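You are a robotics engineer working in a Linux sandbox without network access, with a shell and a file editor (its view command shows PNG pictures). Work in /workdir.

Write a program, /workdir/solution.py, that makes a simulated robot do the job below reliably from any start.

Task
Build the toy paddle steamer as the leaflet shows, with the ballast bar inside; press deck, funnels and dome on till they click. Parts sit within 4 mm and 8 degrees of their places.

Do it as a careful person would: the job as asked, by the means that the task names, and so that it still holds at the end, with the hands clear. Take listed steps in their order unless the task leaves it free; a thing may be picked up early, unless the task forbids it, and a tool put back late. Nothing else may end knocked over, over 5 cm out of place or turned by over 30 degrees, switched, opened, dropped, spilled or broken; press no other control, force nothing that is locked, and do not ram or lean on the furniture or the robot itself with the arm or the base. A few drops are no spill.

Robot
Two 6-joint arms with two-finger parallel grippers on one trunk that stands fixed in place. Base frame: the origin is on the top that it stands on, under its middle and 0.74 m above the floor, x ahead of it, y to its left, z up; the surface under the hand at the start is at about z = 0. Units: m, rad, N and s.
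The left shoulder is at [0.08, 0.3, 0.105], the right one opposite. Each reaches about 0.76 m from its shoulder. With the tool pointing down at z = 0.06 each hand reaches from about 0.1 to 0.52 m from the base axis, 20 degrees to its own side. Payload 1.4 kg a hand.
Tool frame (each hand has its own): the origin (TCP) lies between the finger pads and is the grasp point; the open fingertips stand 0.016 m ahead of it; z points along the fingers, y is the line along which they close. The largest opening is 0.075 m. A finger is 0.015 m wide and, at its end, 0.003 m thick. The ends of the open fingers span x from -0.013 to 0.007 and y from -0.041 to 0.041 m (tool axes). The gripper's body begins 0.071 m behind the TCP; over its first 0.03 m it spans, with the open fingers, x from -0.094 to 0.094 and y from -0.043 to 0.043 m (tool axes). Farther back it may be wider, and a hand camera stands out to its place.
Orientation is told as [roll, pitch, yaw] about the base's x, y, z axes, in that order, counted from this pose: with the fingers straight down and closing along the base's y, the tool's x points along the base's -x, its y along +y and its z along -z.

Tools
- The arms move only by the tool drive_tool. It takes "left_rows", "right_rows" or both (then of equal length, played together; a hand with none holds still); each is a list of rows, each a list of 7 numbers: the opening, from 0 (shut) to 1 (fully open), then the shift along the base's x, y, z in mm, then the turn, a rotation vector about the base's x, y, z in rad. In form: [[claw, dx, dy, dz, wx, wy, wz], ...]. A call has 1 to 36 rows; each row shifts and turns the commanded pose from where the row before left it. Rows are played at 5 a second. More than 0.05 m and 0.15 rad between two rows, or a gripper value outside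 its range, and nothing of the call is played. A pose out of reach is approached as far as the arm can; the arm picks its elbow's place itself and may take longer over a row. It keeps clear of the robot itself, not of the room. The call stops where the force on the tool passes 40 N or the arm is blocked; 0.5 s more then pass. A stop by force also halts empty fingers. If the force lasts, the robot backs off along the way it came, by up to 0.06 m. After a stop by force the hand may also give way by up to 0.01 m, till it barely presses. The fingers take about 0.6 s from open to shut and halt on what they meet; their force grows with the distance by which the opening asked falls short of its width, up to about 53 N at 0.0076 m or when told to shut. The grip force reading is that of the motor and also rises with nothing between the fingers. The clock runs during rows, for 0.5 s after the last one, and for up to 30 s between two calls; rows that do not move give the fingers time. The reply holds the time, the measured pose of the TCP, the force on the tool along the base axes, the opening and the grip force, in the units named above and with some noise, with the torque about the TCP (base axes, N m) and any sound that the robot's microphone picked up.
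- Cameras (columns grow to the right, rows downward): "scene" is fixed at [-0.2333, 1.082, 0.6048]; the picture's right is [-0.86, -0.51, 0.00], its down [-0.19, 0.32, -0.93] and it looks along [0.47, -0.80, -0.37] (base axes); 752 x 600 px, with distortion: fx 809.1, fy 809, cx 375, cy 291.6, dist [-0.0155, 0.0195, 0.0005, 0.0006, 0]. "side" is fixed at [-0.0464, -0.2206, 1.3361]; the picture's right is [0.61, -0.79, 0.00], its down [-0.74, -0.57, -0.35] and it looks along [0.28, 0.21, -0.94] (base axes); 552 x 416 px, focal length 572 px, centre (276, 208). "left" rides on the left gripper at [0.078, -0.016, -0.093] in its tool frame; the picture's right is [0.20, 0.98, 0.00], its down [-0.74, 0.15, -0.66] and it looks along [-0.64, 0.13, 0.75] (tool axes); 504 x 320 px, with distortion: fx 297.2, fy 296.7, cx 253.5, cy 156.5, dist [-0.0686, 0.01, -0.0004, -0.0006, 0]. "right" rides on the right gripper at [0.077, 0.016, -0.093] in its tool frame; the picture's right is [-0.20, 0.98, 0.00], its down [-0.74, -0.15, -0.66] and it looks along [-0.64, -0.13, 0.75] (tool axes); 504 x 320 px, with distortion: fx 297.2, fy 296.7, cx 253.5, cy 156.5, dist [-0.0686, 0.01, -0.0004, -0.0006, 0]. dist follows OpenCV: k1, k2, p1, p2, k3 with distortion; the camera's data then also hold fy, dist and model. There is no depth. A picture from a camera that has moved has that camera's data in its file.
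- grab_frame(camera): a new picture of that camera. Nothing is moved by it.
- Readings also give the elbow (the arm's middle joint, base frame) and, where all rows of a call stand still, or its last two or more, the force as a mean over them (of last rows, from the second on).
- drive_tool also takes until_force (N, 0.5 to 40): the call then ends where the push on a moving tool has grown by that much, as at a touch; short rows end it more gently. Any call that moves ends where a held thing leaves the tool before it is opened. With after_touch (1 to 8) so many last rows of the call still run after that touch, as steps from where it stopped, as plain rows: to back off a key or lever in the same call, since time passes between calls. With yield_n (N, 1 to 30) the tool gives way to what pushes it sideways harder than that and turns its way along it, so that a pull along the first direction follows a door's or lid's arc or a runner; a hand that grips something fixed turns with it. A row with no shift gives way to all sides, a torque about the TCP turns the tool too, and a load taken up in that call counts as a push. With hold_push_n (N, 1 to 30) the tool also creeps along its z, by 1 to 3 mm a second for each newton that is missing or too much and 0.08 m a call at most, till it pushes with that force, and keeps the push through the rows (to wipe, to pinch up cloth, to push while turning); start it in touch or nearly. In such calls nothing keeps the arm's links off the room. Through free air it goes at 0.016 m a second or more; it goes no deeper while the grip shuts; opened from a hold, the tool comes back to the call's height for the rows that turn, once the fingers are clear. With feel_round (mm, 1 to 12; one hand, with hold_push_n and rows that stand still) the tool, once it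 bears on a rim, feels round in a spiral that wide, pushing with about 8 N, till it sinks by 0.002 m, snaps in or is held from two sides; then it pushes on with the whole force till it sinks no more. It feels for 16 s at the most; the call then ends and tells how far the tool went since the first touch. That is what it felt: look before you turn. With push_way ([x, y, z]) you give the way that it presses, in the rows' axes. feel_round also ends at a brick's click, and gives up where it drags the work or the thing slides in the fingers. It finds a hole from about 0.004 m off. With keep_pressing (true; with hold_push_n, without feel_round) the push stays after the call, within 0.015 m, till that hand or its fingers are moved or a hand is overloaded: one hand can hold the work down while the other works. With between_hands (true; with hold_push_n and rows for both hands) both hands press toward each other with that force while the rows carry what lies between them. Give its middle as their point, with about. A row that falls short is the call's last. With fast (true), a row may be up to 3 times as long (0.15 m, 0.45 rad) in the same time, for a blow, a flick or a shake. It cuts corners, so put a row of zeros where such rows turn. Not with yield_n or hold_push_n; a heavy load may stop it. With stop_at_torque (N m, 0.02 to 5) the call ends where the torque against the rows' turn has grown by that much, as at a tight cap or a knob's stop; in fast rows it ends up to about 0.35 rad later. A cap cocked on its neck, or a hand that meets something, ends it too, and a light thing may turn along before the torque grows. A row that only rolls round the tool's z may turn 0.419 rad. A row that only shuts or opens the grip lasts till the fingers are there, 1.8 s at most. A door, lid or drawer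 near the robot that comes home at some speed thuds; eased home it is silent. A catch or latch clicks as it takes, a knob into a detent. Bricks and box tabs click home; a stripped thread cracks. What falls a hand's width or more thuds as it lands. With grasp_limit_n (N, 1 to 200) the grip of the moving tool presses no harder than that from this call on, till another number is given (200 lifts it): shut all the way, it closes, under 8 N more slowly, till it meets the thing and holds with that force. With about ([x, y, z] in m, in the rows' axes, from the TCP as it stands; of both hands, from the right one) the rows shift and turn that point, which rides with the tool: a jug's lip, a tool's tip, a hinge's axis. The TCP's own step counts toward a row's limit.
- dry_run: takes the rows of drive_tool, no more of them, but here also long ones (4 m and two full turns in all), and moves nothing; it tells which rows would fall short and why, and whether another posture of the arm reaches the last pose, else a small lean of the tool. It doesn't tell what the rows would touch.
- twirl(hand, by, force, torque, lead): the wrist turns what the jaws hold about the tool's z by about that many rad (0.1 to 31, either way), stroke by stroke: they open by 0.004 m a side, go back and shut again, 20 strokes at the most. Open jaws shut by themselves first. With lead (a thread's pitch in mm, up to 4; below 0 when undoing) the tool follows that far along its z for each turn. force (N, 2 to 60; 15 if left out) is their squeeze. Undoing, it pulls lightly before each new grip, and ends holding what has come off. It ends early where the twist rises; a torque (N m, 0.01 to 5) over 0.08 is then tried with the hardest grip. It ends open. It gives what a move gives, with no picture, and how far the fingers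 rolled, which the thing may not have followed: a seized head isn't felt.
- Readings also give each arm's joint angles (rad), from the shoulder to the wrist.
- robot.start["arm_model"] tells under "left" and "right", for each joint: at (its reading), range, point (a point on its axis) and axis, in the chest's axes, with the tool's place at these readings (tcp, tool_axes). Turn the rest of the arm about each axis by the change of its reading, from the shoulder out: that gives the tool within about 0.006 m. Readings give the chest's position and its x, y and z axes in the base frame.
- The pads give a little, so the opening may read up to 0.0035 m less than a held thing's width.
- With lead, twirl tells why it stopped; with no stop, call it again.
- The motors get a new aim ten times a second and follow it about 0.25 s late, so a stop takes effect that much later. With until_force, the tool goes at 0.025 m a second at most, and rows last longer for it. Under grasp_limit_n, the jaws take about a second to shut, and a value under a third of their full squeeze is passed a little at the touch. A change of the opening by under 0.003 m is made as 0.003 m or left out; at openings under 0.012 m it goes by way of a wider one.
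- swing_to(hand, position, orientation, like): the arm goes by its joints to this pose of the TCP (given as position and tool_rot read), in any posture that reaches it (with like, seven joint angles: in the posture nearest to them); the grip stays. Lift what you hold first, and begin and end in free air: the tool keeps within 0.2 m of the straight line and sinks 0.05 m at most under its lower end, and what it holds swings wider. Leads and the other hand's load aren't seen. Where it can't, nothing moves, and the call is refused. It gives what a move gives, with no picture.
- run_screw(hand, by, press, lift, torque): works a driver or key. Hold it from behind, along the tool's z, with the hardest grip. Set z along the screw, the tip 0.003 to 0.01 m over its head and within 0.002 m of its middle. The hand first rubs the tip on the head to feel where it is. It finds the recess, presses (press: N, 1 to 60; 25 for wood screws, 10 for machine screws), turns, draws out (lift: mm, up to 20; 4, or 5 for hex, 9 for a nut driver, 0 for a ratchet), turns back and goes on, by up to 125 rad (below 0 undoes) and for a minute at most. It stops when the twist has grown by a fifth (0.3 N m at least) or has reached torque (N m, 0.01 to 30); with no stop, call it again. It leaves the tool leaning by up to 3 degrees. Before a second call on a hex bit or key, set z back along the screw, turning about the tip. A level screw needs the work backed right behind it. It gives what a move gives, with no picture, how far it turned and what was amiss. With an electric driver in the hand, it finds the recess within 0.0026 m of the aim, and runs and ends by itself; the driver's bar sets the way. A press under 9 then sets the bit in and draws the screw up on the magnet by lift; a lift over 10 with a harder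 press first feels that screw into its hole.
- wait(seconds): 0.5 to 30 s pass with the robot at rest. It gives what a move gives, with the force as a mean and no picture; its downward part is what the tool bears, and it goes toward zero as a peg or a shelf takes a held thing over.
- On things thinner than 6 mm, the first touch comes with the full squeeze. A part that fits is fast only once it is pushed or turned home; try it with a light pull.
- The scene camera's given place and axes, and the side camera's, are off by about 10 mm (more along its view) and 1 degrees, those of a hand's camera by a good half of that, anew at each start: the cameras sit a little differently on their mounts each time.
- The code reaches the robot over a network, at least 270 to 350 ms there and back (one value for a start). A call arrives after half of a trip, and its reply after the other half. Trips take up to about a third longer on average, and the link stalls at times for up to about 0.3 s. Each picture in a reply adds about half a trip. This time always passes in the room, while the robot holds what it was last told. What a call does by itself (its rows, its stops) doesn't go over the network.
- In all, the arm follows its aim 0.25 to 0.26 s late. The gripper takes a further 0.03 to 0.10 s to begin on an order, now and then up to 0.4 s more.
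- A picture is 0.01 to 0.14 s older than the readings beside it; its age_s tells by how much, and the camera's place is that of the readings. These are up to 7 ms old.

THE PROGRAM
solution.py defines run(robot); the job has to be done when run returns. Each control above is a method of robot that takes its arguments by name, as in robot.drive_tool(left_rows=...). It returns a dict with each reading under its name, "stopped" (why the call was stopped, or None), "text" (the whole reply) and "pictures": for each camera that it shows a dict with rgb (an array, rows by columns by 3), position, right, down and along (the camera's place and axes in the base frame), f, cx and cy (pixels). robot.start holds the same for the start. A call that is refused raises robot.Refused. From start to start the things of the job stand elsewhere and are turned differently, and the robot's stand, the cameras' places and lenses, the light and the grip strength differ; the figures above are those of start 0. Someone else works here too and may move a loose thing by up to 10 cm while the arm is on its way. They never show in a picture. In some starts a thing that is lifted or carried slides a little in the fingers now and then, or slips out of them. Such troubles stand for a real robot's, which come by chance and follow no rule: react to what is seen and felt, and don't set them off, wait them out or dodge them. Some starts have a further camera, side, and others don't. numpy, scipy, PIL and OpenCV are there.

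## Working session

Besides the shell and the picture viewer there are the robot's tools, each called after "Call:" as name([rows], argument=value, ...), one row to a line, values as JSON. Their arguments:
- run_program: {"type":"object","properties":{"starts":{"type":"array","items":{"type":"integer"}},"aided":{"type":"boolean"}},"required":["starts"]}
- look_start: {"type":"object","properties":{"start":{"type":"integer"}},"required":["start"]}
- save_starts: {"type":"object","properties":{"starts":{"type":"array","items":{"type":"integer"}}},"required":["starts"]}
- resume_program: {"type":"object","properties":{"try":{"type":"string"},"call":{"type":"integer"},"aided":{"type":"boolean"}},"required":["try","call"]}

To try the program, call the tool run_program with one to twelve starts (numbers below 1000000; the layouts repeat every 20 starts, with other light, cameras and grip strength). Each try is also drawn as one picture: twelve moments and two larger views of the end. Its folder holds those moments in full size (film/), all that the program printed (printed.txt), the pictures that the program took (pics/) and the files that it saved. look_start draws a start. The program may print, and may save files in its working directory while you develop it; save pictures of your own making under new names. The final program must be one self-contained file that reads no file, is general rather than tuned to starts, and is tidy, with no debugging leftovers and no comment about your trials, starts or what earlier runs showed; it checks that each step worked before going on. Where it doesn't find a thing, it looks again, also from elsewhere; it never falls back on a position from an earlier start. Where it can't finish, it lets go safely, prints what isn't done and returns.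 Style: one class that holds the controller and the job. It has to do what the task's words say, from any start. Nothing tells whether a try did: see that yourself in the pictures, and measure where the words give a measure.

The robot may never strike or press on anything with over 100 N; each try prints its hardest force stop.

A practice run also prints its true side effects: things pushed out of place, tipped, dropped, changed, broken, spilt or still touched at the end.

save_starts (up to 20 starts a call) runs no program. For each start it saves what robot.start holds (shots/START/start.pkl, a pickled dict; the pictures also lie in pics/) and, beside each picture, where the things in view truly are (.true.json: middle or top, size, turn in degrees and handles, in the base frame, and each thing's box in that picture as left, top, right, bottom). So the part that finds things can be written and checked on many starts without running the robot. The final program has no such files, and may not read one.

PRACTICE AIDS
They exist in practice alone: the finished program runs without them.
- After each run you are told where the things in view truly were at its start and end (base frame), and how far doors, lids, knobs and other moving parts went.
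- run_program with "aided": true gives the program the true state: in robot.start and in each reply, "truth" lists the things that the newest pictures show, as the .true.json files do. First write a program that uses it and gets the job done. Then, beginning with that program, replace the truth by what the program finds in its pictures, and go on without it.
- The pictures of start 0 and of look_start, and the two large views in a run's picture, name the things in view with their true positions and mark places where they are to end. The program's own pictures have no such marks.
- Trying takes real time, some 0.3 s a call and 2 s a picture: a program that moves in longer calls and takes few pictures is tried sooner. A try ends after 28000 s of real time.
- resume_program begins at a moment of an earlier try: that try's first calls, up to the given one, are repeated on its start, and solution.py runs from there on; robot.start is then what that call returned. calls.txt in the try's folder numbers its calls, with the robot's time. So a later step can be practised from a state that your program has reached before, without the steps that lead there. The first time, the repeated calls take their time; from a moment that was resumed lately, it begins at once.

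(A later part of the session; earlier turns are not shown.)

```bash
cd /workdir && cat src/f_find.py && cat dev/rec.py dev/tail.py dev/mk.sh dev/mkr.sh dev/tail_ins.py dev/ed.py
```

```text
    # -----------------------------------------------------------------------------------------
    # Finding things
    # -----------------------------------------------------------------------------------------

    def on_board(self, points):
        """How far points are inside the work board's rim; below zero they are beside it."""
        if self.board.local is None:
            return np.ones(points.shape[:-1])
        board = self.pose_of(self.board)
        return (BOARD_HALF - np.abs((points - board[:3, 3]) @ board[:3, :2])).min(axis=-1)

    def way_to_lie(self, thing, pose, eye):
        """For a guess made at the board's height: flat on it, flat on the table, or aslant."""
        rim = self.on_board(apply(pose, thing.shape.corners))
        if not thing.stand and rim.min() > 0.004:
            return pose, LYING_FLAT
        if not thing.stand and rim.max() < -0.01:
            ray = point_of(pose, thing.shape.centre) - eye
            return shift(-ray / ray[2] * BOARD_TOP) @ pose, LYING_FLAT
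        return pose, LYING_ANYHOW

    def weigh(self, thing, pose, deviations, views):
        """Follows a guess through several views and adds up what speaks for it."""
        covariance = leeway(thing, pose, deviations)
        length = found = 0
        for view in views:
            expected = inverse(view.camera) @ pose
            doubt = covariance + leeway(thing, pose, view.error)
            fit = match(view, thing.shape, expected, doubt, self.scene(view, thing))
            if fit:
                length, found = length + fit.length, found + fit.length * merit(fit)
            if found <= 0.8 * IN_SIGHT * length:
                break
            if fit and merit(fit) > IN_SIGHT:
                change = vector_of(inverse(expected) @ fit.pose)
                pose = pose @ motion(covariance @ np.linalg.solve(doubt, change))
                covariance = covariance - learned(covariance, doubt, fit)
        return Record(pose=pose, deviations=deviations, share=found / (length + 4),
                      evidence=found - IN_SIGHT * length)

    def recognise(self, thing, views, rests, allowed, tries=8):
        """The poses at which the views may show a thing, the likeliest first."""
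        tried = []
        for view in views:
            free = free_pixels(view, self.scene(view, thing))
            tried += [(*guess, view) for guess in guesses(view, thing, rests, free, allowed)]
        tried.sort(key=lambda guess: -guess[0])
        taken, results = [], []
        for score, pose, view in tried:
            if len(taken) == tries or score < max(0.2, 0.7 * tried[0][0]):
                break
            if all(gap(thing, pose, other) > 0.5 * thing.shape.radius for other in taken):
                taken.append(pose)
                in_turn = [view] + [other for other in views if other is not view]
                way = self.way_to_lie(thing, pose, view.camera[:3, 3])
                results.append(self.weigh(thing, *way, in_turn))
        return sorted(results, key=lambda result: -result.evidence)

    def mosaic(self, views, points, measure):
        """The mean of a map of the views at points in space; zero where none shows them."""
        total, count = np.zeros((2, *points.shape[:-1]))
        for view in views:
            cells = cells_of(view, project(view, apply(inverse(view.camera), points)))
            shown = free_pixels(view, self.scene(view)).take(cells)
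            total, count = total + shown * measure(view).take(cells), count + shown
        return total / np.maximum(count, 1)

    def find_furniture(self, views):
        """Finds the grey work board, and the leaflet that leans back from its far edge."""
        cell = 0.004
        floor = np.moveaxis(np.mgrid[0.1:0.7:cell, -0.7:0.7:cell, BOARD_TOP:1][..., 0], 0, -1)
        grey = self.mosaic(views, floor, lambda view: (view.paints[WOOD] < 0.4) - 0.5)
        votes = cv2.blur(grey, tuple((2 * BOARD_HALF[::-1] / cell).astype(int)),
                         borderType=cv2.BORDER_CONSTANT)
        board = shift(floor.reshape(-1, 3)[votes.argmax()] * [1, 1, 0])
        self.put(self.board, None, board, np.array([5, 5, 0.1, 0.3, 0.3, 15]) * 0.001)

        leaning = shift([BOARD_HALF[0] + 0.003, 0, 0]) @ turn(Y, 0.47)
        sheet = np.moveaxis(np.mgrid[0:1, -0.6:0.6:cell, 0.03:0.15:cell][:, 0], 0, -1)
        printed = self.mosaic(views, apply(board @ leaning, sheet), lambda view: cv2.dilate(
            np.float32(view.edges.max(axis=0) > 0.8), np.ones((15, 15))) - 0.55)
        votes = np.convolve(printed.mean(axis=1), np.ones(int(0.42 / cell)), "same")
        self.leaflet = shift([0, sheet[votes.argmax(), 0, 1], 0]) @ leaning
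        self.fixtures.append((solid((WHITE, box((0, 4), 215, (0, 305)))), self.leaflet))

    def within_reach(self, places):
        """Tells of places on the table whether they are in front of the robot and the leaflet."""
        free = (np.abs(places[:, 0] - 0.36) < 0.28) & (np.abs(places[:, 1]) < 0.6)
        if self.board.local is not None:
            foot = (self.pose_of(self.board) @ self.leaflet)[:3, 3]
            free &= (places[:, 0] < foot[0]) | (np.abs(places[:, 1] - foot[1]) > 0.21)
        return free

    def fence_off(self):
        """Marks what else the hands keep out of: the robot's feet, and the table beyond the kit."""
        points = np.vstack([apply(self.pose_of(thing), thing.shape.corners) for thing in self.known()])
        right, left = points[:, 1].min() / MM - 65, points[:, 1].max() / MM + 65
        self.keep_out = solid((BLACK, box((0, 650), (left, left + 100), (0, 110))),
                              (BLACK, box((0, 650), (right - 100, right), (0, 110))),
                              (BLACK, box(45, 45, (0, 400))),
                              *[(BLACK, lathe([(58, 0), (70, 100), (70, 400)], 60) + [0, y, 0]) for y in (-300, 300)])
        self.keep_out = thinned(self.keep_out.points, 0.008)

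    # -----------------------------------------------------------------------------------------
    # Looking
    # -----------------------------------------------------------------------------------------

    def centre_of(self, thing):
        return point_of(self.pose_of(thing), thing.shape.centre)

    def aboard(self, thing):
        return thing is self.hull or (thing.local is not None and thing.parent is thing.carrier is not None)

    def look(self, arm, skip=None):
        """Takes a picture with a hand's camera and matches the load, the boat and what lies near."""
        picture = self.robot.grab_frame(camera=arm.hand)["pictures"][arm.hand]
        arm.q = backward(arm.side, read_camera(picture) @ inverse(arm.camera.local))
        view, tool = self.new_view(arm, picture), self.pose_of(arm)
        for thing in self.things:
            thing.seen = None
        if arm.load:
            self.put(arm.load, arm, tool @ arm.hold, IN_HAND, tool)
            arm.load.seen = self.track(view, arm.load, SLID, tool)
            if gap(arm.load, arm.hold, self.relative(arm, arm.load)) > 0.003:
                arm.hold = self.relative(arm, arm.load)
        for thing in self.known():
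            near = norm(self.centre_of(thing) - tool[:3, 3]) < 0.13 + thing.shape.radius
            loose = thing.parent is None and thing is not self.board
            if thing is not skip and (self.aboard(thing) or loose and near):
                thing.seen = self.track(view, thing, NUDGED if loose else None)
        return view

    def survey(self):
        """Looks over the whole table with both hand cameras."""
        views = []
        for arm in self.arms:
            for q in LOOKOUTS:
                self.travel(arm, q, 0.002)
                views.append(self.look(arm))
            self.travel(arm, PARKED)
        return views

    def viewpoint(self, thing, arms, earlier):
        """The arm and posture for a clear view of a thing, from another side than earlier views."""
        target, radius = self.centre_of(thing), thing.shape.radius
        surroundings = self.surroundings()
        outward, lean, roll = np.mgrid[-0.4:1:0.2, -0.3:0.4:0.3, -1.9:2:0.38].reshape(3, -1)
        options = []
        for arm in arms:
            heading = np.arctan2(target[1] - 0.3 * arm.side, target[0] - 0.06)
            aim = point_of(arm.camera.local, (0.16 + radius) * unit(np.array([0, -0.15, 1])))
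            tools = (shift(target) @ turn(Z, heading) @ turn(Y, -outward) @ turn(X, lean)
                     @ turn(Z, roll) @ FINGERS_DOWN @ shift(-aim))
            q = self.readings_for(arm, tools)
            sight = unit(point_of(tools, arm.camera.local[:3, 3]) - target)
            line = target + sight[:, None] * (radius + np.linspace(0.012, 0.15, 15))[:, None]
            cost = (3 * np.abs(np.arcsin(sight[:, 2]) - 0.9) + 0.15 * norm(q - arm.q)
                    + 100 * np.maximum(0.05 - joint_room(q), 0)
                    + 20 * ramp(self.clearance(arm, tools, surroundings), 0.025, 0.005)
                    + 2 * ramp(surroundings.query(line, eps=0.1)[0].min(axis=1), 0.012, 0.002))
            for view in earlier:
                cost += 4 * ramp(sight @ unit(view.camera[:3, 3] - target), 0.6, 1)
            options.append((cost.min(), arm, self.posture_for(arm, tools[cost.argmin()])))
        return min(options, key=lambda option: option[0])[1:]

    def view_from_side(self, thing, arms, views, skip=None):
        """Adds a close view of a thing, from a new side, to the views."""
        arm, q = self.viewpoint(thing, arms, views)
        self.travel(arm, q, FULL_OPENING)
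        views.append(self.look(arm, skip))

    def examine(self, part, pose):
        """Has a close look at where a part seems to be; tells whether it is there."""
        self.put(part, None, pose, LYING_ANYHOW)
        centre = self.centre_of(part)
        views = []
        self.view_from_side(part, self.arms, views, skip=part)
        self.view_from_side(part, [views[0].arm], views, skip=part)
        results = self.recognise(part, views, part.rests, lambda places: norm((places - centre)[:, :2]) < 0.03)
        results.append(self.weigh(part, pose, LYING_ANYHOW, views))
        best = max(results, key=lambda result: result.evidence * (1.1 if result.deviations is LYING_FLAT else 1))
        self.put(part, None, best.pose, best.deviations)
        if best.share > IN_SIGHT and self.track(views[-1], part):
            return True
        part.local = None
        return False

    def locate(self, part):
        """Makes sure of where a part lies; searches the table if it is not where it was."""
        if part.local is not None and self.examine(part, self.pose_of(part)):
            return
        guessed = self.recognise(part, self.survey(), part.rests, self.within_reach)
        if not any(self.examine(part, guess.pose) for guess in guessed[:4]):
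            raise RuntimeError(f"the {part.name} is nowhere to be seen")

    def get_bearings(self):
        """Finds the hull, which both arms take their bearings from, and then all other things."""
        for arm in self.arms:
            self.track(self.new_view(arm, self.robot.start["pictures"][arm.hand]), arm.fingers)
        for arm in self.arms:
            arm.claw = 0.002 / FULL_OPENING
            self.follow(arm, [PARKED])
        views = []
        for arm in self.arms:
            self.follow(arm, [LOOKOUTS[2]])
            arm.grey = colour_cast(self.robot.grab_frame(camera=arm.hand)["pictures"][arm.hand])
            for q in LOOKOUTS[[2, 1]]:
                self.follow(arm, [q])
                views.append(self.look(arm))
                views[-1].error = FIRST_VIEW_ERROR
            self.follow(arm, [PARKED])
        pose = self.recognise(self.hull, views, self.hull.rests, self.within_reach)[0].pose
        pose = shift([*pose[:2, 3], BOARD_TOP]) @ turn(Z, np.arctan2(pose[1, 0], pose[0, 0]))
        self.put(self.hull, None, pose, LYING_FLAT * [5, 5, 0.5, 0.1, 0.1, 1])
        for arm in self.arms:
            self.travel(arm, LOOKOUTS[2])
            views = [self.look(arm)]
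            for _ in range(2):
                self.view_from_side(self.hull, [arm], views)
        views = self.survey()
        self.find_furniture(views)
        for part in sorted(self.parts, key=lambda part: part.shape.pieces[0].paint):
            for guess in self.recognise(part, views, part.rests[:part.usual], self.within_reach)[:1]:
                self.put(part, None, guess.pose, guess.deviations)
        self.fence_off()

"""dev only: logging + snapshots"""
import pickle,time,traceback,numpy as np,functools,os
np.set_printoptions(precision=1,suppress=True,linewidth=200)
class Rob:
    def __init__(s,r,log): s.r=r;s.start=r.start;s.Refused=r.Refused;s.n=0;s.log=log;s.truth={};s.calls=[];s.t=0;s.upd(r.start)
    def upd(s,r):
        f=[t for t in r.get('truth') or [] if t['name']=='toy funnel']
        for t in r.get('truth') or []: s.truth[t['name']]=[t]
        if f:s.truth['toy funnel']=f
    def __getattr__(s,name):
        def call(**kw):
            s.n+=1;r=getattr(s.r,name)(**kw);s.upd(r);s.t=r.get('t',s.t);s.last=r
            s.calls.append((s.n,name,kw,{k:v for k,v in r.items() if k not in('pictures','text')}))
            if name!='grab_frame':
                s.st=r
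                ex=[l for l in r['text'].split('\n') if not l.startswith(('left','right','chest','t:','truth'))]
                if ex or r.get('stopped'):s.log('   !!',s.n,r.get('stopped'),ex)
            return r
        return call
def snap(b):
    nm=lambda f:None if f is None else getattr(f,'name',None) or f.hand
    return dict(state=b.state.copy(),cov=b.covariance.astype(np.float64),things={t.name:dict(parent=nm(t.parent),**{k:v for k,v in vars(t).items() if k in('local','seen','home','clicked','misses','tries')},nostand=t.stand is None) for t in b.things},
      arms=[{k:(nm(v) if k=='load' else np.copy(v) if isinstance(v,np.ndarray) else v) for k,v in vars(a).items() if k not in('camera','fingers','parent')} for a in b.arms],
      fixtures=[([(p.paint,p.corners*1000) for p in s.pieces],T) for s,T in b.fixtures],leaflet=getattr(b,'leaflet',None))
def restore(b,S,G):
    by={t.name:t for t in b.things};by.update({a.hand:a for a in b.arms});by[None]=None
    b.state=S['state'].copy();b.covariance=S['cov'].astype(float)
    for t in b.things:
        d=dict(S['things'][t.name]);d['parent']=by[d['parent']]
        if d.pop('nostand'):t.stand=None
        vars(t).update(d)
    for a,d in zip(b.arms,S['arms']):vars(a).update({k:np.copy(v) if isinstance(v,np.ndarray) else v for k,v in d.items()});a.load=by[d['load']]
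    if len(b.fixtures)!=len(S['fixtures']):b.fixtures=[(G['solid'](*p),T) for p,T in S['fixtures']]
    b.leaflet=S['leaflet']
    if b.board.local is not None and len(b.keep_out)<2:b.fence_off()
TN={'hull':'toy hull','deck':'toy deck','cabin':'toy cabin','roof':'cabin roof','wheelhouse':'toy wheelhouse','rear funnel':'toy funnel','front funnel':'toy funnel','dome':'wheelhouse dome','barrel':'toy barrel','lifebuoy':'toy lifebuoy','mast':'toy mast'}
def instrument(G,robot):
    f=open('log.txt','w');t0=time.time()
    def log(*a): print(*a,file=f,flush=True)
    R=Rob(robot,log);B=G['SteamerBuilder'];depth=[0];os.makedirs('snap',exist_ok=True)
    pickle.dump({k:({h:v[h] for h in('left','right') if h in v} if k=='pictures' else v) for k,v in robot.start.items()},open('snap/start.pkl','wb'))
    inv,vec,norm=G['inverse'],G['vector_of'],G['norm']
    def nm(x):
        if isinstance(x,(int,float)):return '%.4g'%x
        return getattr(x,'name',None) or getattr(x,'hand',None) or ''
    def tru(b,t):
        c=b.centre_of(t);L=R.truth.get(TN.get(t.name,t.name))
        if not L:return ''
        x=min(L,key=lambda x:norm(c-x['centre']));return 'truth %s y%d t%d est-true %s'%(np.array(x['centre'])*1000,x['yaw'],x['tilt'],(c-x['centre'])*1000)
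    def where(b,t):
        if t.local is None:return 'unknown'
        T=b.pose_of(t);return '%s y%.0f t%.0f %s'%(b.centre_of(t)*1000,np.degrees(np.arctan2(T[1,0],T[0,0])),np.degrees(np.arccos(np.clip(T[2,2],-1,1))),tru(b,t))
    def miss(b,arm,tool): return G['steps_between'](np.array([tool,b.pose_of(arm)]))[0]*1000
    def force(arm): return 'F%s w%.1f'%(np.array(R.st[arm.hand+'_force']),R.st[arm.hand+'_width']*1000)
    def after_look(b,r,arm,*a,**k):
        o=' '.join('%s%s:%.2f/%.0f/%d'%('' if t.seen else '!',t.name.split()[-1][:6],t.fit.share,t.fit.surprise,t.fit.length) for t in b.things if t.seen is not None)
        if arm.load:
            T=b.relative(arm,arm.load);c=arm.load.shape.centre
            o+=' | inhand %s %s'%((G['point_of'](T,c)-G['point_of'](b._hold,c))*1000,vec(T@inv(b._hold))[3:]*1000)
            if arm.load.carrier.local is not None:o+=' off %s %.0f'%(b.off_seat(arm.load)[0]*1000,b.off_seat(arm.load)[1]*1000)
        return o
    def after_plan(b,r,part,*a,**k):
        T=b.pose_of(part)@r.tool
        return '%s cost %.2f w%.0f tilt %.0f stop %s'%(r.arm.hand,r.cost,r.width*1000,np.degrees(np.arccos(-T[2,2])),None if r.stop is None else (r.stop[:3,3]*1000,round(r.stop[2,2],1)))
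    AFTER=dict(look=after_look,plan=after_plan,
      examine=lambda b,r,part,*a,**k:'%s %s'%(r,where(b,part)),
      recognise=lambda b,r,*a,**k:' '.join('%.2f:%.0f%s@%d,%d'%(x.share,x.evidence,'' if x.deviations is G['LYING_FLAT'] else 't',*x.pose[:2,3]*1000) for x in r[:4]),
      line_up=lambda b,r,arm,q,*a,**k:'miss %s'%miss(b,arm,b.tool_at(arm,q)),
      lower=lambda b,r,arm,q,*a,**k:'%s off %s %s hull %s'%(r,b.off_seat(arm.load)[0]*1000,tru(b,arm.load)[:-26],tru(b,b.hull)[6:-26]),
      glide=lambda b,r,arm,*T,**k:'miss %s %s'%(miss(b,arm,T[-1]),force(arm)),
      set_opening=lambda b,r,arm,*a,**k:force(arm)+' g%.0f'%R.st[arm.hand+'_grasp_force'],
      travel=lambda b,r,arm,q,*a,**k:'dq %s'%((arm.q-q)*1000).round(),
      inspect=lambda b,r,part,*a,**k:'%s off %s %.0f %s'%(r,b.off_seat(part)[0]*1000,b.off_seat(part)[1]*1000,where(b,part)) if part.local is not None else 'gone',
      drive=lambda b,r,arm,*a,**k:'%s %s'%(b.pose_of(arm)[:3,3]*1000,force(arm)))
    stack=[]
    def wrap(name):
        fn=getattr(B,name)
        @functools.wraps(fn)
        def w(b,*a,**k):
            head=' '.join([name]+[nm(x) for x in a if nm(x)]);c0=time.process_time()
            quiet=name=='drive' and stack[-1:] not in(['press'],['lower']) or name=='travel' or name=='glide' and stack[-1:]==['line_up']
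            if name not in AFTER:log(' '*len(stack)+'>',head,'#%d t=%.0f'%(R.n,R.t))
            if name in('mount','plan','pick_up','carry','press','let_go'):pickle.dump(snap(b),open('snap/%s_%d.pkl'%(name,R.n),'wb'))
            if name=='look':S=snap(b);b._hold=getattr(a[0],'hold',None);S['skip']=nm(k.get('skip',a[1] if len(a)>1 else None))
            stack.append(name);n0=R.n
            try:r=fn(b,*a,**k)
            except Exception as e:
                if not getattr(e,'told',0):log(' '*len(stack)+'EXC',head,repr(e));e.told=1
                raise
            finally:stack.pop()
            if name=='look':
                S['hand']=a[0].hand;S['pic']=R.last['pictures'][a[0].hand];S['truth']=R.last.get('truth');pickle.dump(S,open('snap/look_%d.pkl'%R.n,'wb'))
            if name in AFTER and not quiet:log(' '*len(stack)+head,'#%d%s'%(R.n,'x%d'%(R.n-n0) if R.n-n0>1 else ''),AFTER[name](b,r,*a,**k),*['[%.0fs]'%(time.process_time()-c0)]*(time.process_time()-c0>2))
            return r
        setattr(B,name,w)
    for n in list(AFTER)+['mount','locate','pick_up','carry','press','let_go','survey','get_bearings','recover','fall_in_step','press_home','set_down','insert','search','tip_over','final_check']:
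        if hasattr(B,n):wrap(n)
    b=B(R)
    def go(fn):
        try:fn(b)
        except Exception: log(''.join(l+'\n' for l in traceback.format_exc().split('\n') if 'solution.py' in l or 'Error' in l));print(traceback.format_exc()[-150:])
        finally:
            pickle.dump(R.calls,open('calls.pkl','wb'));print('calls',R.n,'real',round(time.time()-t0),'cpu',round(time.process_time()),'sim',R.t)
    return b,go
def resumed(G,robot,run,name):
    now=robot.start;D=f'/workdir/runs/{run}/snap/'
    class P:
        start=pickle.load(open(D+'start.pkl','rb'))
        def __getattr__(s,n):return getattr(robot,n)
    b,go=instrument(G,P());restore(b,pickle.load(open(D+name+'.pkl','rb')),G);b.robot.upd(now);b.robot.st=now if 'left_width' in now else P.start
    b.robot.n=int(name.split('_')[-1]);b.by={t.name.split()[0]:t for t in b.things}
    for p in b.parts:
        if any(a.load is p for a in b.arms):p.grasps=G['grasps_of'](p)
    return b,go


def run(robot):
    import sys
    sys.path.insert(0, '/workdir/dev')
    import rec
    b, go = rec.instrument(globals(), robot)
    go(lambda b: b.build())
#!/bin/sh
cd /workdir; cat src/[a-y]_*.py > dev/core.py
if [ "$1" = final ]; then cp dev/core.py solution.py; elif [ -n "$1" ]; then cat dev/core.py $1 > solution.py; fi
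#!/bin/sh
# mkr.sh tail run snap
cd /workdir; sh dev/mk.sh dev/$1; printf '\nRUN, SNAP = "%s", "%s"\n' $2 $3 >> solution.py


def run(robot):
    import sys, pickle
    sys.path.insert(0, '/workdir/dev')
    import rec
    b, go = rec.resumed(globals(), robot, RUN, SNAP)
    def test(b):
        arm = [a for a in b.arms if a.load][0]; part = arm.load; rng = np.random.default_rng(1); res = []
        for k in range(8):
            ways = np.array([way_in(part, np.array(signs)) for signs in product((1, -1), repeat=2)])
            e = np.r_[rng.normal(size=2) * 0.0007 * (k > 1), 0]
            way = shift(e) @ b.carry(arm, part.carrier, ways)
            b.hover(arm, part.carrier, way[0])
            res.append(b.lower(arm, way))
            b.glide(arm, lifted(b.pose_of(arm), 0.012 + part.depth), stride=0.003)
        print(res)
    go(test)
def sub(p,a,b):
    p='/workdir/'+p;s=open(p).read();assert a in s,(p,a);open(p,'w').write(s.replace(a,b))
def fn(p,name,new):
    """replace a whole def"""
    import re
    p='/workdir/'+p;s=open(p).read();m=re.search(r'^( *)def %s\(.*?(?=^\n+(?: {0,%%d}\S|\Z)|\Z)'%name%len(re.search(r'^( *)def %s\('%name,s,re.M)[1]),s,re.M|re.S)
    open(p,'w').write(s[:m.start()]+(new.strip('\n')+'\n'+s[m.end():] if new else s[m.end():].lstrip('\n')))
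```

```bash
cd /workdir && cat dev/lk.py dev/tr.py; ls; ls runs 2>/dev/null | tail -20; grep -n "^def " src/b_parts.py src/d_vision.py
```

```text
"""replay a recorded look: lk.py run n [n...]"""
import sys,pickle,time,glob,rec,core
from viz import *
from core import *
_B={}
def builder(run):
    if run not in _B:
        S=pickle.load(open(f'/workdir/runs/{run}/snap/start.pkl','rb')) if glob.glob(f'/workdir/runs/{run}/snap/start.pkl') else pickle.load(open('/workdir/shots/0/start.pkl','rb'))
        _B.clear();_B[run]=SteamerBuilder(Record(start=S))
    return _B[run]
def state(run,name):
    b=builder(run);S=pickle.load(open(f'/workdir/runs/{run}/snap/{name}.pkl','rb'));rec.restore(b,S,vars(core));b.S=S;b.by={t.name.split()[0]:t for t in b.things};return b
def raw(run,n):
    b=state(run,f'look_{n}');S=b.S;arm=b.arms[S['hand']=='right']
    arm.q=backward(arm.side,read_camera(S['pic'])@inverse(arm.camera.local));return b,b.new_view(arm,S['pic'])
def look(run,n):
    b=state(run,f'look_{n}');S=b.S
    b.robot.grab_frame=lambda camera:dict(pictures={camera:S['pic']})
    v=b.look(b.arms[S['hand']=='right'],{t.name:t for t in b.things}.get(S['skip']));return b,v
def told(b): return ' '.join('%s%s:%.2f/%.0f/%d'%('' if t.seen else '!',t.name.split()[-1][:6],t.fit.share,t.fit.surprise,t.fit.length) for t in b.things if t.seen is not None)
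if __name__=='__main__':
    ims=[];run=None
    for a in sys.argv[1:]:
        if 'start' in a:run=a;continue
        b,v=look(run,int(a.rstrip('r')));print(a,told(b));ims.append(draw(b,v,2,[] if a[-1]=='r' else None))
    mont(ims,'../v/a.png',2 if len(ims)<=4 else 3,1 if len(ims)<=4 else .66,rot=True)
"""tr.py run lo hi name... : truth per call"""
import pickle,numpy as np,sys
np.set_printoptions(precision=1,suppress=True,linewidth=200)
run,lo,hi=sys.argv[1],int(sys.argv[2]),int(sys.argv[3])
for n,name,kw,r in pickle.load(open(f'/workdir/runs/{run}/calls.pkl','rb')):
    if lo<=n<=hi:
        h='right' if 'right_rows' in kw or kw.get('camera')=='right' or kw.get('hand')=='right' else 'left'
        o=' '.join('%s %s y%d t%d'%(t['name'].split()[-1],(np.array(t['centre'])*1000).astype(int),t['yaw'],t['tilt']) for t in r.get('truth') or [] if any(t['name'].endswith(a) for a in sys.argv[4:]))
        print(n,name[:5],h[0],np.array(r[h+'_position'])*1000 if h+'_position' in r else '',r.get(h+'_force',''),r.get(h+'_width',''),r.get('heard',''),o)
dev
pics
runs
shots
solution.py
src
start0
v
008_start21
008_start23
008_start26
008_start27
008_start29
008_start30
008_start31
008_start33
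008_start34
008_start37
009_start0
009_start21
010_start0
011_start0
011_start21
011_start23
011_start26
012_start26
013_start26
014_start26
src/b_parts.py:11:def box(xs, ys, zs):
src/b_parts.py:17:def lathe(profile, x=0.0, sides=32):
src/b_parts.py:24:def rod(radius, bottom, top, x=0.0):
src/b_parts.py:28:def peg(radius, bottom, top, x=0.0):
src/b_parts.py:32:def piece(paint, corners):
src/b_parts.py:51:def thinned(points, spacing):
src/b_parts.py:55:def solid(*painted):
src/b_parts.py:69:def hull_solid():
src/b_parts.py:89:def ring_solid(paint, radius, thickness):
src/b_parts.py:101:def finger_solid(opening):
src/d_vision.py:13:def ramp(value, low, high):
src/d_vision.py:17:def paint_maps(rgb):
src/d_vision.py:44:def edge_strength(across, along):
src/d_vision.py:49:def colour_cast(picture):
src/d_vision.py:59:def prepare(picture, grey):
src/d_vision.py:80:def project(view, points):
src/d_vision.py:84:def rays_of(view, pixels):
src/d_vision.py:88:def inside(view, pixels, margin=3):
src/d_vision.py:92:def cells_of(view, pixels):
src/d_vision.py:99:def look_up(maps, layers, cells):
src/d_vision.py:103:def cast(view, scene, rays):
src/d_vision.py:126:def outline(view, shape, pose, others=(), step=3.0):
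src/d_vision.py:161:def pixels_and_normals(view, pose, points, tangents):
src/d_vision.py:167:def pixel_slopes(view, pose, line):
src/d_vision.py:176:def support(view, line, pixels, normals, slack, free=None):
src/d_vision.py:192:def rough_match(view, line, pose, covariance, doubt):
src/d_vision.py:206:def edges_near(view, line, reach):
src/d_vision.py:226:def fine_match(view, line, pose, offset, stiffness, width, tries):
src/d_vision.py:256:def match(view, shape, pose, covariance, others):
src/d_vision.py:279:def free_pixels(view, scene):
src/d_vision.py:289:def sketch(view, shape, pose):
src/d_vision.py:306:def resting(shape, rest):
src/d_vision.py:312:def headings(thing, rest, count):
src/d_vision.py:318:def seed_pixels(view, paint, size, free):
src/d_vision.py:329:def guesses(view, thing, rests, free, allowed):
src/d_vision.py:364:def gap(thing, one, other):
src/d_vision.py:370:def merit(fit):
src/d_vision.py:375:def learned(shared, doubt, fit):
src/d_vision.py:381:def leeway(thing, pose, deviations, axes=None):
src/d_vision.py:391:def is_round(thing):
```

```bash
cd /workdir && cat src/b_parts.py; sed -n 250,394p src/d_vision.py
```

```text
# ---------------------------------------------------------------------------------------------
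# Solid models: unions of convex pieces, measured in mm
# ---------------------------------------------------------------------------------------------

# A piece that is painted BULK takes up room and hides other things, but its edges are not used.
# STEEL is grey where it faces up; its sides mirror whatever is near.
(NOTHING, RED, YELLOW, BLUE, GREEN, ORANGE, WHITE, BLACK, WOOD, GREY, STEEL, HOLE, FINGER,
 BULK) = range(14)


def box(xs, ys, zs):
    """Corners of a box; a single number stands for the span from minus to plus that much."""
    xs, ys, zs = [(-span, span) if np.isscalar(span) else span for span in (xs, ys, zs)]
    return np.array([(x, y, z) for x in xs for y in ys for z in zs], float)


def lathe(profile, x=0.0, sides=32):
    """Corners of a body of revolution about an upright axis, from (radius, height) pairs."""
    angle = (np.arange(sides) + 0.5) * 2 * np.pi / sides
    ring = np.c_[np.cos(angle), np.sin(angle), 0 * angle] * 2 / (1 + np.cos(np.pi / sides))
    return np.vstack([ring * radius + [x, 0, z] for radius, z in profile])


def rod(radius, bottom, top, x=0.0):
    return lathe([(radius, bottom), (radius, top)], x)


def peg(radius, bottom, top, x=0.0):
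    return lathe([(radius, bottom), (radius, top - 1.5), (radius - 1.5, top)], x)


def piece(paint, corners):
    """A convex piece: its planes, its edges with the normals beside them, and surface points."""
    corners = np.asarray(corners, float) * MM
    hull = ConvexHull(corners)
    normals = hull.equations[:, :3]
    edges = np.array([(*np.delete(hull.simplices[i], k), i, j)
                      for i, beside in enumerate(hull.neighbors) for k, j in enumerate(beside)
                      if i < j and normals[i] @ normals[j] < 0.99999])
    points = []
    for a, b, c in corners[hull.simplices]:
        steps = [np.linspace(0, 1, min(int(norm(far - a) / 0.002) + 2, 100)) for far in (b, c)]
        s, t = [grid.reshape(-1, 1) for grid in np.meshgrid(*steps)]
        points.append((a + s * (b - a) + t * (c - a))[(s + t)[:, 0] <= 1.001])
    centre = (corners.min(axis=0) + corners.max(axis=0)) / 2
    return Record(paint=paint, corners=corners, planes=np.unique(hull.equations.round(6), axis=0),
                  ends=corners[edges[:, :2]], beside=normals[edges[:, 2:]], centre=centre,
                  radius=norm(corners - centre).max(), points=np.vstack(points))


def thinned(points, spacing):
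    return points[np.unique(np.round(points / spacing), axis=0, return_index=True)[1]]


def solid(*painted):
    pieces = [piece(paint, corners) for paint, corners in painted]
    drawn = [p for p in pieces if p.paint != BULK]
    corners = np.vstack([p.corners for p in pieces])
    centre = (corners.min(axis=0) + corners.max(axis=0)) / 2
    beside = np.vstack([p.beside for p in drawn])
    return Record(pieces=pieces, corners=corners[ConvexHull(corners).vertices], centre=centre,
                  radius=norm(corners - centre).max(), ends=np.vstack([p.ends for p in drawn]),
                  beside=beside, sharp=(beside[:, 0] * beside[:, 1]).sum(axis=1) < 0.6,
                  centres=np.array([p.centre for p in pieces]),
                  radii=np.array([p.radius for p in pieces]), sketches={},
                  points=thinned(np.vstack([corners] + [p.points for p in pieces]), 0.002))


def hull_solid():
    bow = [(x, side * y, z) for x, y in [(86.7, 37.2), (110, 33.4), (135, 19.2), (149.4, 0.05)]
           for side in (1, -1) for z in (0.3, 37)]
    painted = [(RED, box((-93.8, 86.7), 37.2, (0.3, 5.8))), (RED, bow),
               (RED, box((-93.8, -86.8), 37.2, (0.3, 37))),
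               (RED, rod(8.7, 37, 55.7, 118)), (HOLE, rod(4.2, 37, 55.75, 118))]
    for side in (1, -1):
        fork = (side * 28.7, side * 36.9)
        painted += [(RED, box((-93.8, 86.7), (side * 29.9, side * 37.2), (0.3, 37))),
                    (BULK, box(86.8, (side * 26.8, side * 29.9), (23, 27))),
                    (WHITE, box((-92, 86), (side * 36, side * 37.9), (25.2, 31))),
                    (RED, box((-138.7, -93.8), fork, (16.5, 29.5))),
                    (RED, box((-138.7, -128.6), fork, (29.5, 42.7))),
                    (RED, box((-119.6, -109.4), fork, (29.5, 42.7))),
                    (RED, box((side * 30.8, side * 33.7), 13.7, (5.8, 12.4))),
                    (RED, box((14, 30.8), (side * 10.8, side * 13.7), (5.8, 12.4))),
                    (RED, box((-30.8, -14), (side * 10.8, side * 13.7), (5.8, 12.4)))]
    return solid(*painted)


def ring_solid(paint, radius, thickness):
    angle = np.arange(16) * np.pi / 8
    section = np.c_[radius + thickness * np.cos(angle), 0 * angle, thickness * np.sin(angle)]
    sections = apply(turn(Z, np.arange(26) * np.pi / 12), section)
    ring = solid(*[(paint, np.vstack(sections[i:i + 3])) for i in range(24)])
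    once = np.unique(ring.ends.mean(axis=1).round(6), axis=0, return_index=True)[1]
    smooth = once[~ring.sharp[once]]
    ring.ends, ring.beside, ring.sharp = ring.ends[smooth], ring.beside[smooth], ring.sharp[smooth]
    return ring


@lru_cache(maxsize=8)
def finger_solid(opening):
    """Both fingers as the hand camera sees them, in the tool frame."""
    levels = np.array([
        [(5.9, -0.2, 13.7), (5.9, 2.6, 13.7), (-6.8, -0.4, 12.4), (-6.8, 2.6, 12.4)],
        [(5.9, 0.6, -12.7), (5.9, 7.2, -12.7), (-29.4, 0.9, -12.7), (-29.4, 5.8, -12.7)],
        [(5.9, 2.6, -45.9), (5.9, 21.1, -45.9), (-59.4, 2.7, -45.9), (-59.4, 15, -45.9)],
        [(5.9, 3.2, -55.2), (5.9, 24.8, -55.2), (-67.9, 3.2, -55.2), (-67.9, 24.8, -55.2)],
    ]) + [0, opening / 2 / MM, 0]
    return solid((BULK, box((-94, 5), 46, (-100, -55))),
                 *[(FINGER, np.vstack(span) * [1, side, 1])
                   for side in (1, -1) for span in (levels[:2], levels[1:])])


    told, mixed = information[best, :6, :6], information[best, 6, :6]
    told = told - np.outer(mixed, mixed) / (information[best, 6, 6] + stiffness[6, 6])
    return Record(pose=pose @ motion(steps[best, :6]), information=told, surprise=surprise[best],
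                  length=length, share=share[best])


def match(view, shape, pose, covariance, others):
    """Fits a solid to a picture, from an expected pose in the camera's frame and its covariance.

    Gives the pose, what the picture tells about it (an information matrix), how far it is from
    the expected one, the length of the outline and the share of it that was found; or None if
    too little of the solid is in sight.
    """
    line = outline(view, shape, pose, others)
    if len(line.points) < FEWEST_POINTS:
        return None
    slopes = pixel_slopes(view, pose, line)
    doubt = np.sqrt(((slopes @ covariance) * slopes).sum(axis=1).mean())
    fit = Record(pose=rough_match(view, line, pose, covariance, doubt) if doubt > 2.5 else pose)
    for width, tries in [(5.0, 24)] * int(doubt > 5) + [(2.6, 24), (1.4, 1)]:
        if fit.pose is not pose:
            line = outline(view, shape, fit.pose, others)
        if len(line.points) < FEWEST_POINTS:
            return None
        offset = vector_of(inverse(pose) @ fit.pose)
        fit = fine_match(view, line, fit.pose, offset, inverse(covariance), width, tries)
    return fit


def free_pixels(view, scene):
    """A mask of the pixels that none of the solids covers, without the picture's border."""
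    covered = np.zeros(view.size[::-1], np.uint8)
    for shape, pose in scene:
        for part in shape.pieces:
            pixels = project(view, apply(pose, part.corners)).round().astype(np.int32)
            cv2.fillConvexPoly(covered, cv2.convexHull(pixels), 1)
    return cv2.dilate(covered, np.ones((5, 5)), borderValue=1) == 0


def sketch(view, shape, pose):
    """A coarse outline of a solid as seen from about that side, with dots of paint inside it."""
    side = tuple(np.round(5 * unit(-pose[:3, 3] @ pose[:3, :3] - shape.centre)).astype(int))
    key = side, np.argmax(np.abs((view.camera @ pose)[2, :3]))
    if key not in shape.sketches:
        facing = (shift([0, 0, shape.radius * view.focal[0] / 50])
                  @ swing(unit(np.array(side)), DOWN) @ shift(-shape.centre))
        view = Record(**{**vars(view), "camera": view.camera @ pose @ inverse(facing)})
        step = len(outline(view, shape, facing).points) / 20
        line = shape.sketches[key] = outline(view, shape, facing, step=step)
        rays = rays_of(view, view.middle + 35 * SCATTER[:, :2])
        depth, paint = cast(view, [(shape, facing)], rays)[:2]
        some = np.flatnonzero(paint != NOTHING)[:24]
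        line.dots, line.dot_paints = apply(inverse(facing), rays[some] * depth[some, None]), paint[some]
    return shape.sketches[key]


def resting(shape, rest):
    """The pose of a solid that lies that way on the plane z = 0, over the origin."""
    centre = point_of(rest, shape.centre)
    return shift([-centre[0], -centre[1], -apply(rest, shape.corners)[:, 2].min()]) @ rest


def headings(thing, rest, count):
    """Turns about the vertical, a full circle in `count` steps, but only those that differ."""
    same = np.sum((rest @ thing.twins @ rest.T)[:, 2, 2] > 0.999)
    return turn(Z, np.arange(max(count // same, 1)) * 2 * np.pi / count)


def seed_pixels(view, paint, size, free):
    """Pixels where a thing of that paint and radius may be: with edges both ways around them."""
    around = np.ones((2 * int(size) + 5,) * 2, np.uint8)
    edged = np.stack([cv2.dilate(np.uint8(free & (layer > 0.75)), around) for layer in view.edges])
    cornered = (edged & np.roll(edged, DIRECTIONS // 2, axis=0)).any(axis=0)
    painted = cv2.blur(np.where(free, view.paints[paint], 0.3), (int(size * 0.4) + 1,) * 2) > 0.5
    painted = cv2.dilate(np.uint8(painted), np.ones((int(size) + 3,) * 2, np.uint8))
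    stride = int(np.clip(0.07 * size + 1.5, 2, 6))
    return np.argwhere((painted & cornered)[::stride, ::stride])[:, ::-1] * stride


def guesses(view, thing, rests, free, allowed):
    """Slides a thing's outline over a picture, in every heading; gives (score, pose) pairs.

    `free` masks the pixels that no known thing covers; `allowed` tells of places on the board's
    level whether the thing may be there.
    """
    shape, eye, to_camera = thing.shape, view.camera[:3, 3], inverse(view.camera)
    size = shape.radius * view.focal[0] / max(eye[2], 0.12)
    seeds = seed_pixels(view, shape.pieces[0].paint, size, free)
    rays = rays_of(view, seeds) @ view.camera[:3, :3].T
    seeds, rays = seeds[rays[:, 2] < -0.3], rays[rays[:, 2] < -0.3]
    found = []
    for rest in rests:
        lying = headings(thing, rest, 36) @ lifted(resting(shape, rest), BOARD_TOP)
        height = point_of(lying[0], shape.centre)[2]
        places = (eye + rays * (height - eye[2]) / rays[:, 2:]) * [1, 1, 0]
        tiles = np.where(allowed(places), (seeds // 80) @ [1, 100], -1)
        for tile in np.unique(tiles[tiles >= 0]):
            some = np.flatnonzero(tiles == tile)
            middle = some[np.argmin(norm(seeds[some] - seeds[some].mean(axis=0)))]
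            steps = np.float32(seeds[some] - seeds[middle])[:, None]
            for pose in lying:
                seen = to_camera @ shift(places[middle]) @ pose
                line = sketch(view, shape, seen)
                dots = cells_of(view, np.float32(project(view, apply(seen, line.dots))) + steps)
                filled = np.where(free.take(dots), look_up(view.paints, line.dot_paints, dots), 0.5).mean(axis=1)
                fair = np.flatnonzero(filled > 0.52)
                if len(fair):
                    pixels, normals = pixels_and_normals(view, seen, line.points, line.tangents)
                    pixels = np.float32(pixels) + steps[fair]
                    scores = filled[fair] * support(view, line, pixels, normals, 0.07 * size, free)
                    found.append((scores.max(), shift(places[some[fair[scores.argmax()]]]) @ pose))
    return found


def gap(thing, one, other):
    """How far a thing's corners are apart in two poses, at most, with its best twin."""
    corners = thing.shape.corners[::len(thing.shape.corners) // 24 + 1]
    return norm(apply(one @ thing.twins, corners) - apply(other, corners)).max(axis=1).min()


def merit(fit):
    """The share of the outline that was found, less a fine for being far from the expected."""
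    return fit.share - max(fit.surprise - 12, 0) / 80


def learned(shared, doubt, fit):
    """By how much a match shrinks a covariance that has `shared` in common with the pose."""
    less = shared @ np.linalg.solve(np.eye(6) + fit.information @ doubt, fit.information) @ shared.T
    return (less + less.T) / 2


def leeway(thing, pose, deviations, axes=None):
    """A covariance for a thing's pose, from deviations about its centre in the given axes."""
    frame = shift(thing.shape.centre)
    frame[:3, :3] = pose[:3, :3].T if axes is None else pose[:3, :3].T @ axes[:3, :3]
    covariance = spread(frame, deviations)
    if is_round(thing):
        covariance[5] = covariance[:, 5] = 0
    return covariance + 1e-10 * np.eye(6)


def is_round(thing):
    return len(thing.twins) >= len(ROUND)
```

```bash
cd /workdir && cut -c1-190 runs/011_start23/log.txt | sed -n 30,150p
```

```text
 recognise cabin #52 0.86:94@321,250 0.76:67@321,249 [3s]
 recognise wheelhouse #52 0.89:77t@169,-291
 recognise rear funnel #52 0.77:80@363,30 0.85:80@423,5 0.85:80@423,6 [3s]
 recognise front funnel #52 0.85:80@423,5 0.85:80@423,6 [3s]
 recognise deck #52 0.87:242@420,213 0.67:109@420,213 0.31:-46@246,481 0.28:-53@245,488 [3s]
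 recognise ballast bar #52 0.76:28t@322,337 0.83:27t@317,342 0.77:20t@317,344 0.56:9@347,-55 [4s]
> mount ballast bar #52 t=131
 > locate ballast bar #52 t=131
   look left ballast bar #54 deck:0.89/1/152 cabin:0.93/0/270
   look left ballast bar #56 deck:0.96/2/186 cabin:0.95/1/142
   recognise ballast bar #56 0.70:34t@318,343 0.58:12t@310,345 0.41:-18t@314,324 0.31:-36t@316,327
  examine ballast bar #56x4 True [319.2 344.4  13.3] y24 t19 truth [312. 344.  16.] y25 t23 est-true [ 7.2  0.4 -2.7]
 plan ballast bar #56 left cost 6.62 w60 tilt 25 stop None
 > pick_up ballast bar #56 t=161
  look left #58 bar:0.66/12/93 cabin:0.96/15/311
  glide left #59 miss [-1.3 -0.8 -0.7 -1.8  4.6 -6.2] F[ 6.4 -1.3 -0.2] w70.0
  glide left #60 miss [-0.6 -0.5 -1.2 -5.7  4.1 -5. ] F[ 0.5 -0.9  3.9] w70.0
  look left #61 bar:0.59/2/103 cabin:0.97/2/366
  line_up left 0.001 #65x4 miss [ -0.3  -1.    0.6  -1.8  -2.5 -10.7]
  set_opening left 0 #66 F[-1.6 -3.1  5.3] w59.8 g26
  glide left #67 miss [-0.1  2.2 -4.5  7.6 11.   0.2] F[ 0.  -1.9 -5.9] w59.8
 > insert left #67 t=183
  > carry left hull #67 t=183
  look left #69 hull:0.84/6/1062 bar:0.97/17/88 | inhand [-1.2  0.1 -1.3] [ -7.9 -67.1  11.3] off [-7.5 -4.  14.1] 62
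  line_up left #74x5 miss [-1.2  1.2 -1.9  6.1  5.4 -1.8]
  look left #75 hull:0.84/11/1027 | inhand [0. 0. 0.] [0. 0. 0.] off [-0.9 -1.4  7.4] 66
  line_up left #80x5 miss [ 3.3  3.1  0.3  1.1  0.4 14.8]
    drive left #81 [295.3 -14.1  36.8] F[-3.7  6.6  1.2] w59.8
    drive left #82 [297.3 -15.8  36.8] F[-4.7  7.3  3.5] w59.8
    drive left #83 [291.8 -15.8  45.1] F[ 3.8 -7.3 -0.4] w59.8
   lower left 0.0066 #83x3 False miss [ -1.5   0.4   6.1 -18.3   0.4  -4.2] off [-0.  -1.1 13.1]
  lower left 0.0066 #83x3 False miss [ -1.5   0.4   6.1 -18.3   0.4  -4.2] off [-0.  -1.1 13.1]
  look left #84 hull:0.82/5/1042 bar:0.93/14/87 | inhand [-1.1  0.1 -1.2] [ -6.6 -63.6   8.9] off [-0.2 -1.3 14.6] 65
  line_up left #89x5 miss [ 0.5  0.3  0.1 -1.  -2.2  2.6]
  look left #90 hull:0.84/9/977 bar:0.92/13/87 | inhand [-1.1  0.  -1.1] [ -6.3 -60.    8.8] off [ 1.6 -0.1 11.6] 12
  line_up left #92x2 miss [-0.2 -0.   0.5  0.2  0.5  0.1]
  look left #93 hull:0.84/5/939 bar:0.96/15/87 | inhand [-0.9  0.  -0.9] [ -7.2 -71.7  12.2] off [ 0.6  1.4 12.2] 22
  line_up left #93 miss [ -0.3   0.1   0.4   5.  -13.6  -2.8]
    drive left #94 [296.5 -16.9  37.9] F[-4.   4.8  1.5] w59.8
    drive left #95 [297.9 -17.5  37.5] F[-5.6  6.7  3.3] w59.8
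    drive left #96 [296.5 -17.9  46.2] F[ 2.2 -7.  -2.2] w59.8
   lower left 0.0066 #96x3 False miss [  0.7  -1.6   7.8 -21.9  -5.2  -3.6] off [ 2.   2.7 14.9]
  lower left 0.0066 #96x3 False miss [  0.7  -1.6   7.8 -21.9  -5.2  -3.6] off [ 2.   2.7 14.9]
  look left #97 hull:0.85/7/830 bar:0.92/14/90 | inhand [-0.7  0.  -0.9] [ -6.2 -69.7  11.4] off [ 2.2  2.4 14.6] 25
  line_up left #102x5 miss [-0.5 -1.   0.8 -4.6  3.2 -4. ]
  look left #103 hull:0.83/5/902 bar:0.95/14/87 | inhand [-0.8  0.  -0.8] [ -6.  -72.2  10.9] off [ 0.   0.1 12.5] 14
  line_up left #105x2 miss [-0.3  0.3 -1.4  2.6  0.2 -1.3]
  look left #106 hull:0.83/5/945 bar:0.85/7/78 | inhand [-1.  0. -1.] [  0.8 -37.6  -3.1] off [ 0.7 -0.8 11.3] 36
  line_up left #111x5 miss [-0.8  0.9 -0.8  8.1  3.5 -1.7]
    drive left #112 [292.8 -18.   38. ] F[-3.   6.2  1.4] w59.8
    drive left #113 [293.1 -18.   37.8] F[-4.3  7.1  4.2] w59.8
    drive left #114 [292.5 -18.6  47. ] F[ 3.2 -5.5 -0.6] w59.8
   lower left 0.0066 #114x3 False miss [ -0.1  -2.1   9.6 -20.9 -11.2  -5.3] off [ 2.3 -1.2 16.2]
  lower left 0.0066 #114x3 False miss [ -0.1  -2.1   9.6 -20.9 -11.2  -5.3] off [ 2.3 -1.2 16.2]
  look left #115 hull:0.83/5/986 bar:0.91/11/88 | inhand [-0.6  0.  -0.8] [ -3.8 -65.1   7.1] off [ 2.2 -1.7 15.8] 41
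  line_up left #116 miss [-0.2 -0.1 -0.2  0.7 -2.2  3.8]
  look left #117 hull:0.84/5/946 bar:0.98/14/61 | inhand [-0.4  0.1 -0.7] [ -1.3 -78.6   1.4] off [ 1.1 -1.8 11.9] 30
  line_up left #118 miss [ 0.2  0.3 -0.4  4.3  0.2 -1.7]
  look left #119 hull:0.83/6/910 bar:0.95/13/88 | inhand [-0.5  0.  -0.6] [ -4.4 -73.9   9.4] off [-0.6  0.7 11.5] 5
  line_up left #124x5 miss [-0.4 -0.4  0.4  1.5 -1.4  2.3]
    drive left #125 [295.2 -14.7  39.1] F[-2.8  7.9  2.6] w59.8
    drive left #126 [295.4 -15.6  38.7] F[-3.9  9.2  4.7] w59.8
    drive left #127 [294.7 -16.4  46.6] F[ 2.4 -7.7 -0.6] w59.8
   lower left 0.0066 #127x3 False miss [  0.1  -1.3   8.5 -17.7  -3.1  -1.4] off [ 0.1  0.2 14.8]
  lower left 0.0066 #127x3 False miss [  0.1  -1.3   8.5 -17.7  -3.1  -1.4] off [ 0.1  0.2 14.8]
  look left #128 hull:0.83/6/877 bar:0.93/12/91 | inhand [-0.5  0.  -0.6] [ -4.5 -71.4   9.6] off [-0.3  0.  14.6] 14
  line_up left #132x4 miss [-0.5 -0.1 -1.   1.2  3.2 -2.6]
  look left #133 hull:0.83/5/918 bar:0.98/13/55 | inhand [-0.4  0.  -0.6] [ -0.8 -79.1   1.5] off [ 2.1 -0.3 11.1] 21
  line_up left #138x5 miss [ 1.5 -1.5  0.8 -2.9 -1.9  1.9]
    drive left #139 [296.6 -19.5  38.3] F[-3.2  5.4  0.7] w59.8
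    drive left #140 [298.2 -20.2  37.2] F[-4.8  5.8  2.3] w59.8
    drive left #141 [296.8 -20.1  46.9] F[ 2.8 -7.2 -2.5] w59.8
   lower left 0.0066 #141x3 False miss [  1.4  -2.3   8.5 -20.4  -9.3   2.4] off [ 3.6  2.  15. ]
  lower left 0.0066 #141x3 False miss [  1.4  -2.3   8.5 -20.4  -9.3   2.4] off [ 3.6  2.  15. ]
  EXC insert left RuntimeError('the ballast bar does not go into its place')
  File "solution.py", line 1675, in <lambda>
  File "solution.py", line 1661, in build
  File "solution.py", line 1649, in mount
  File "solution.py", line 1578, in insert
    raise RuntimeError(f"the {part.name} does not go into its place")
RuntimeError: the ballast bar does not go into its place
```

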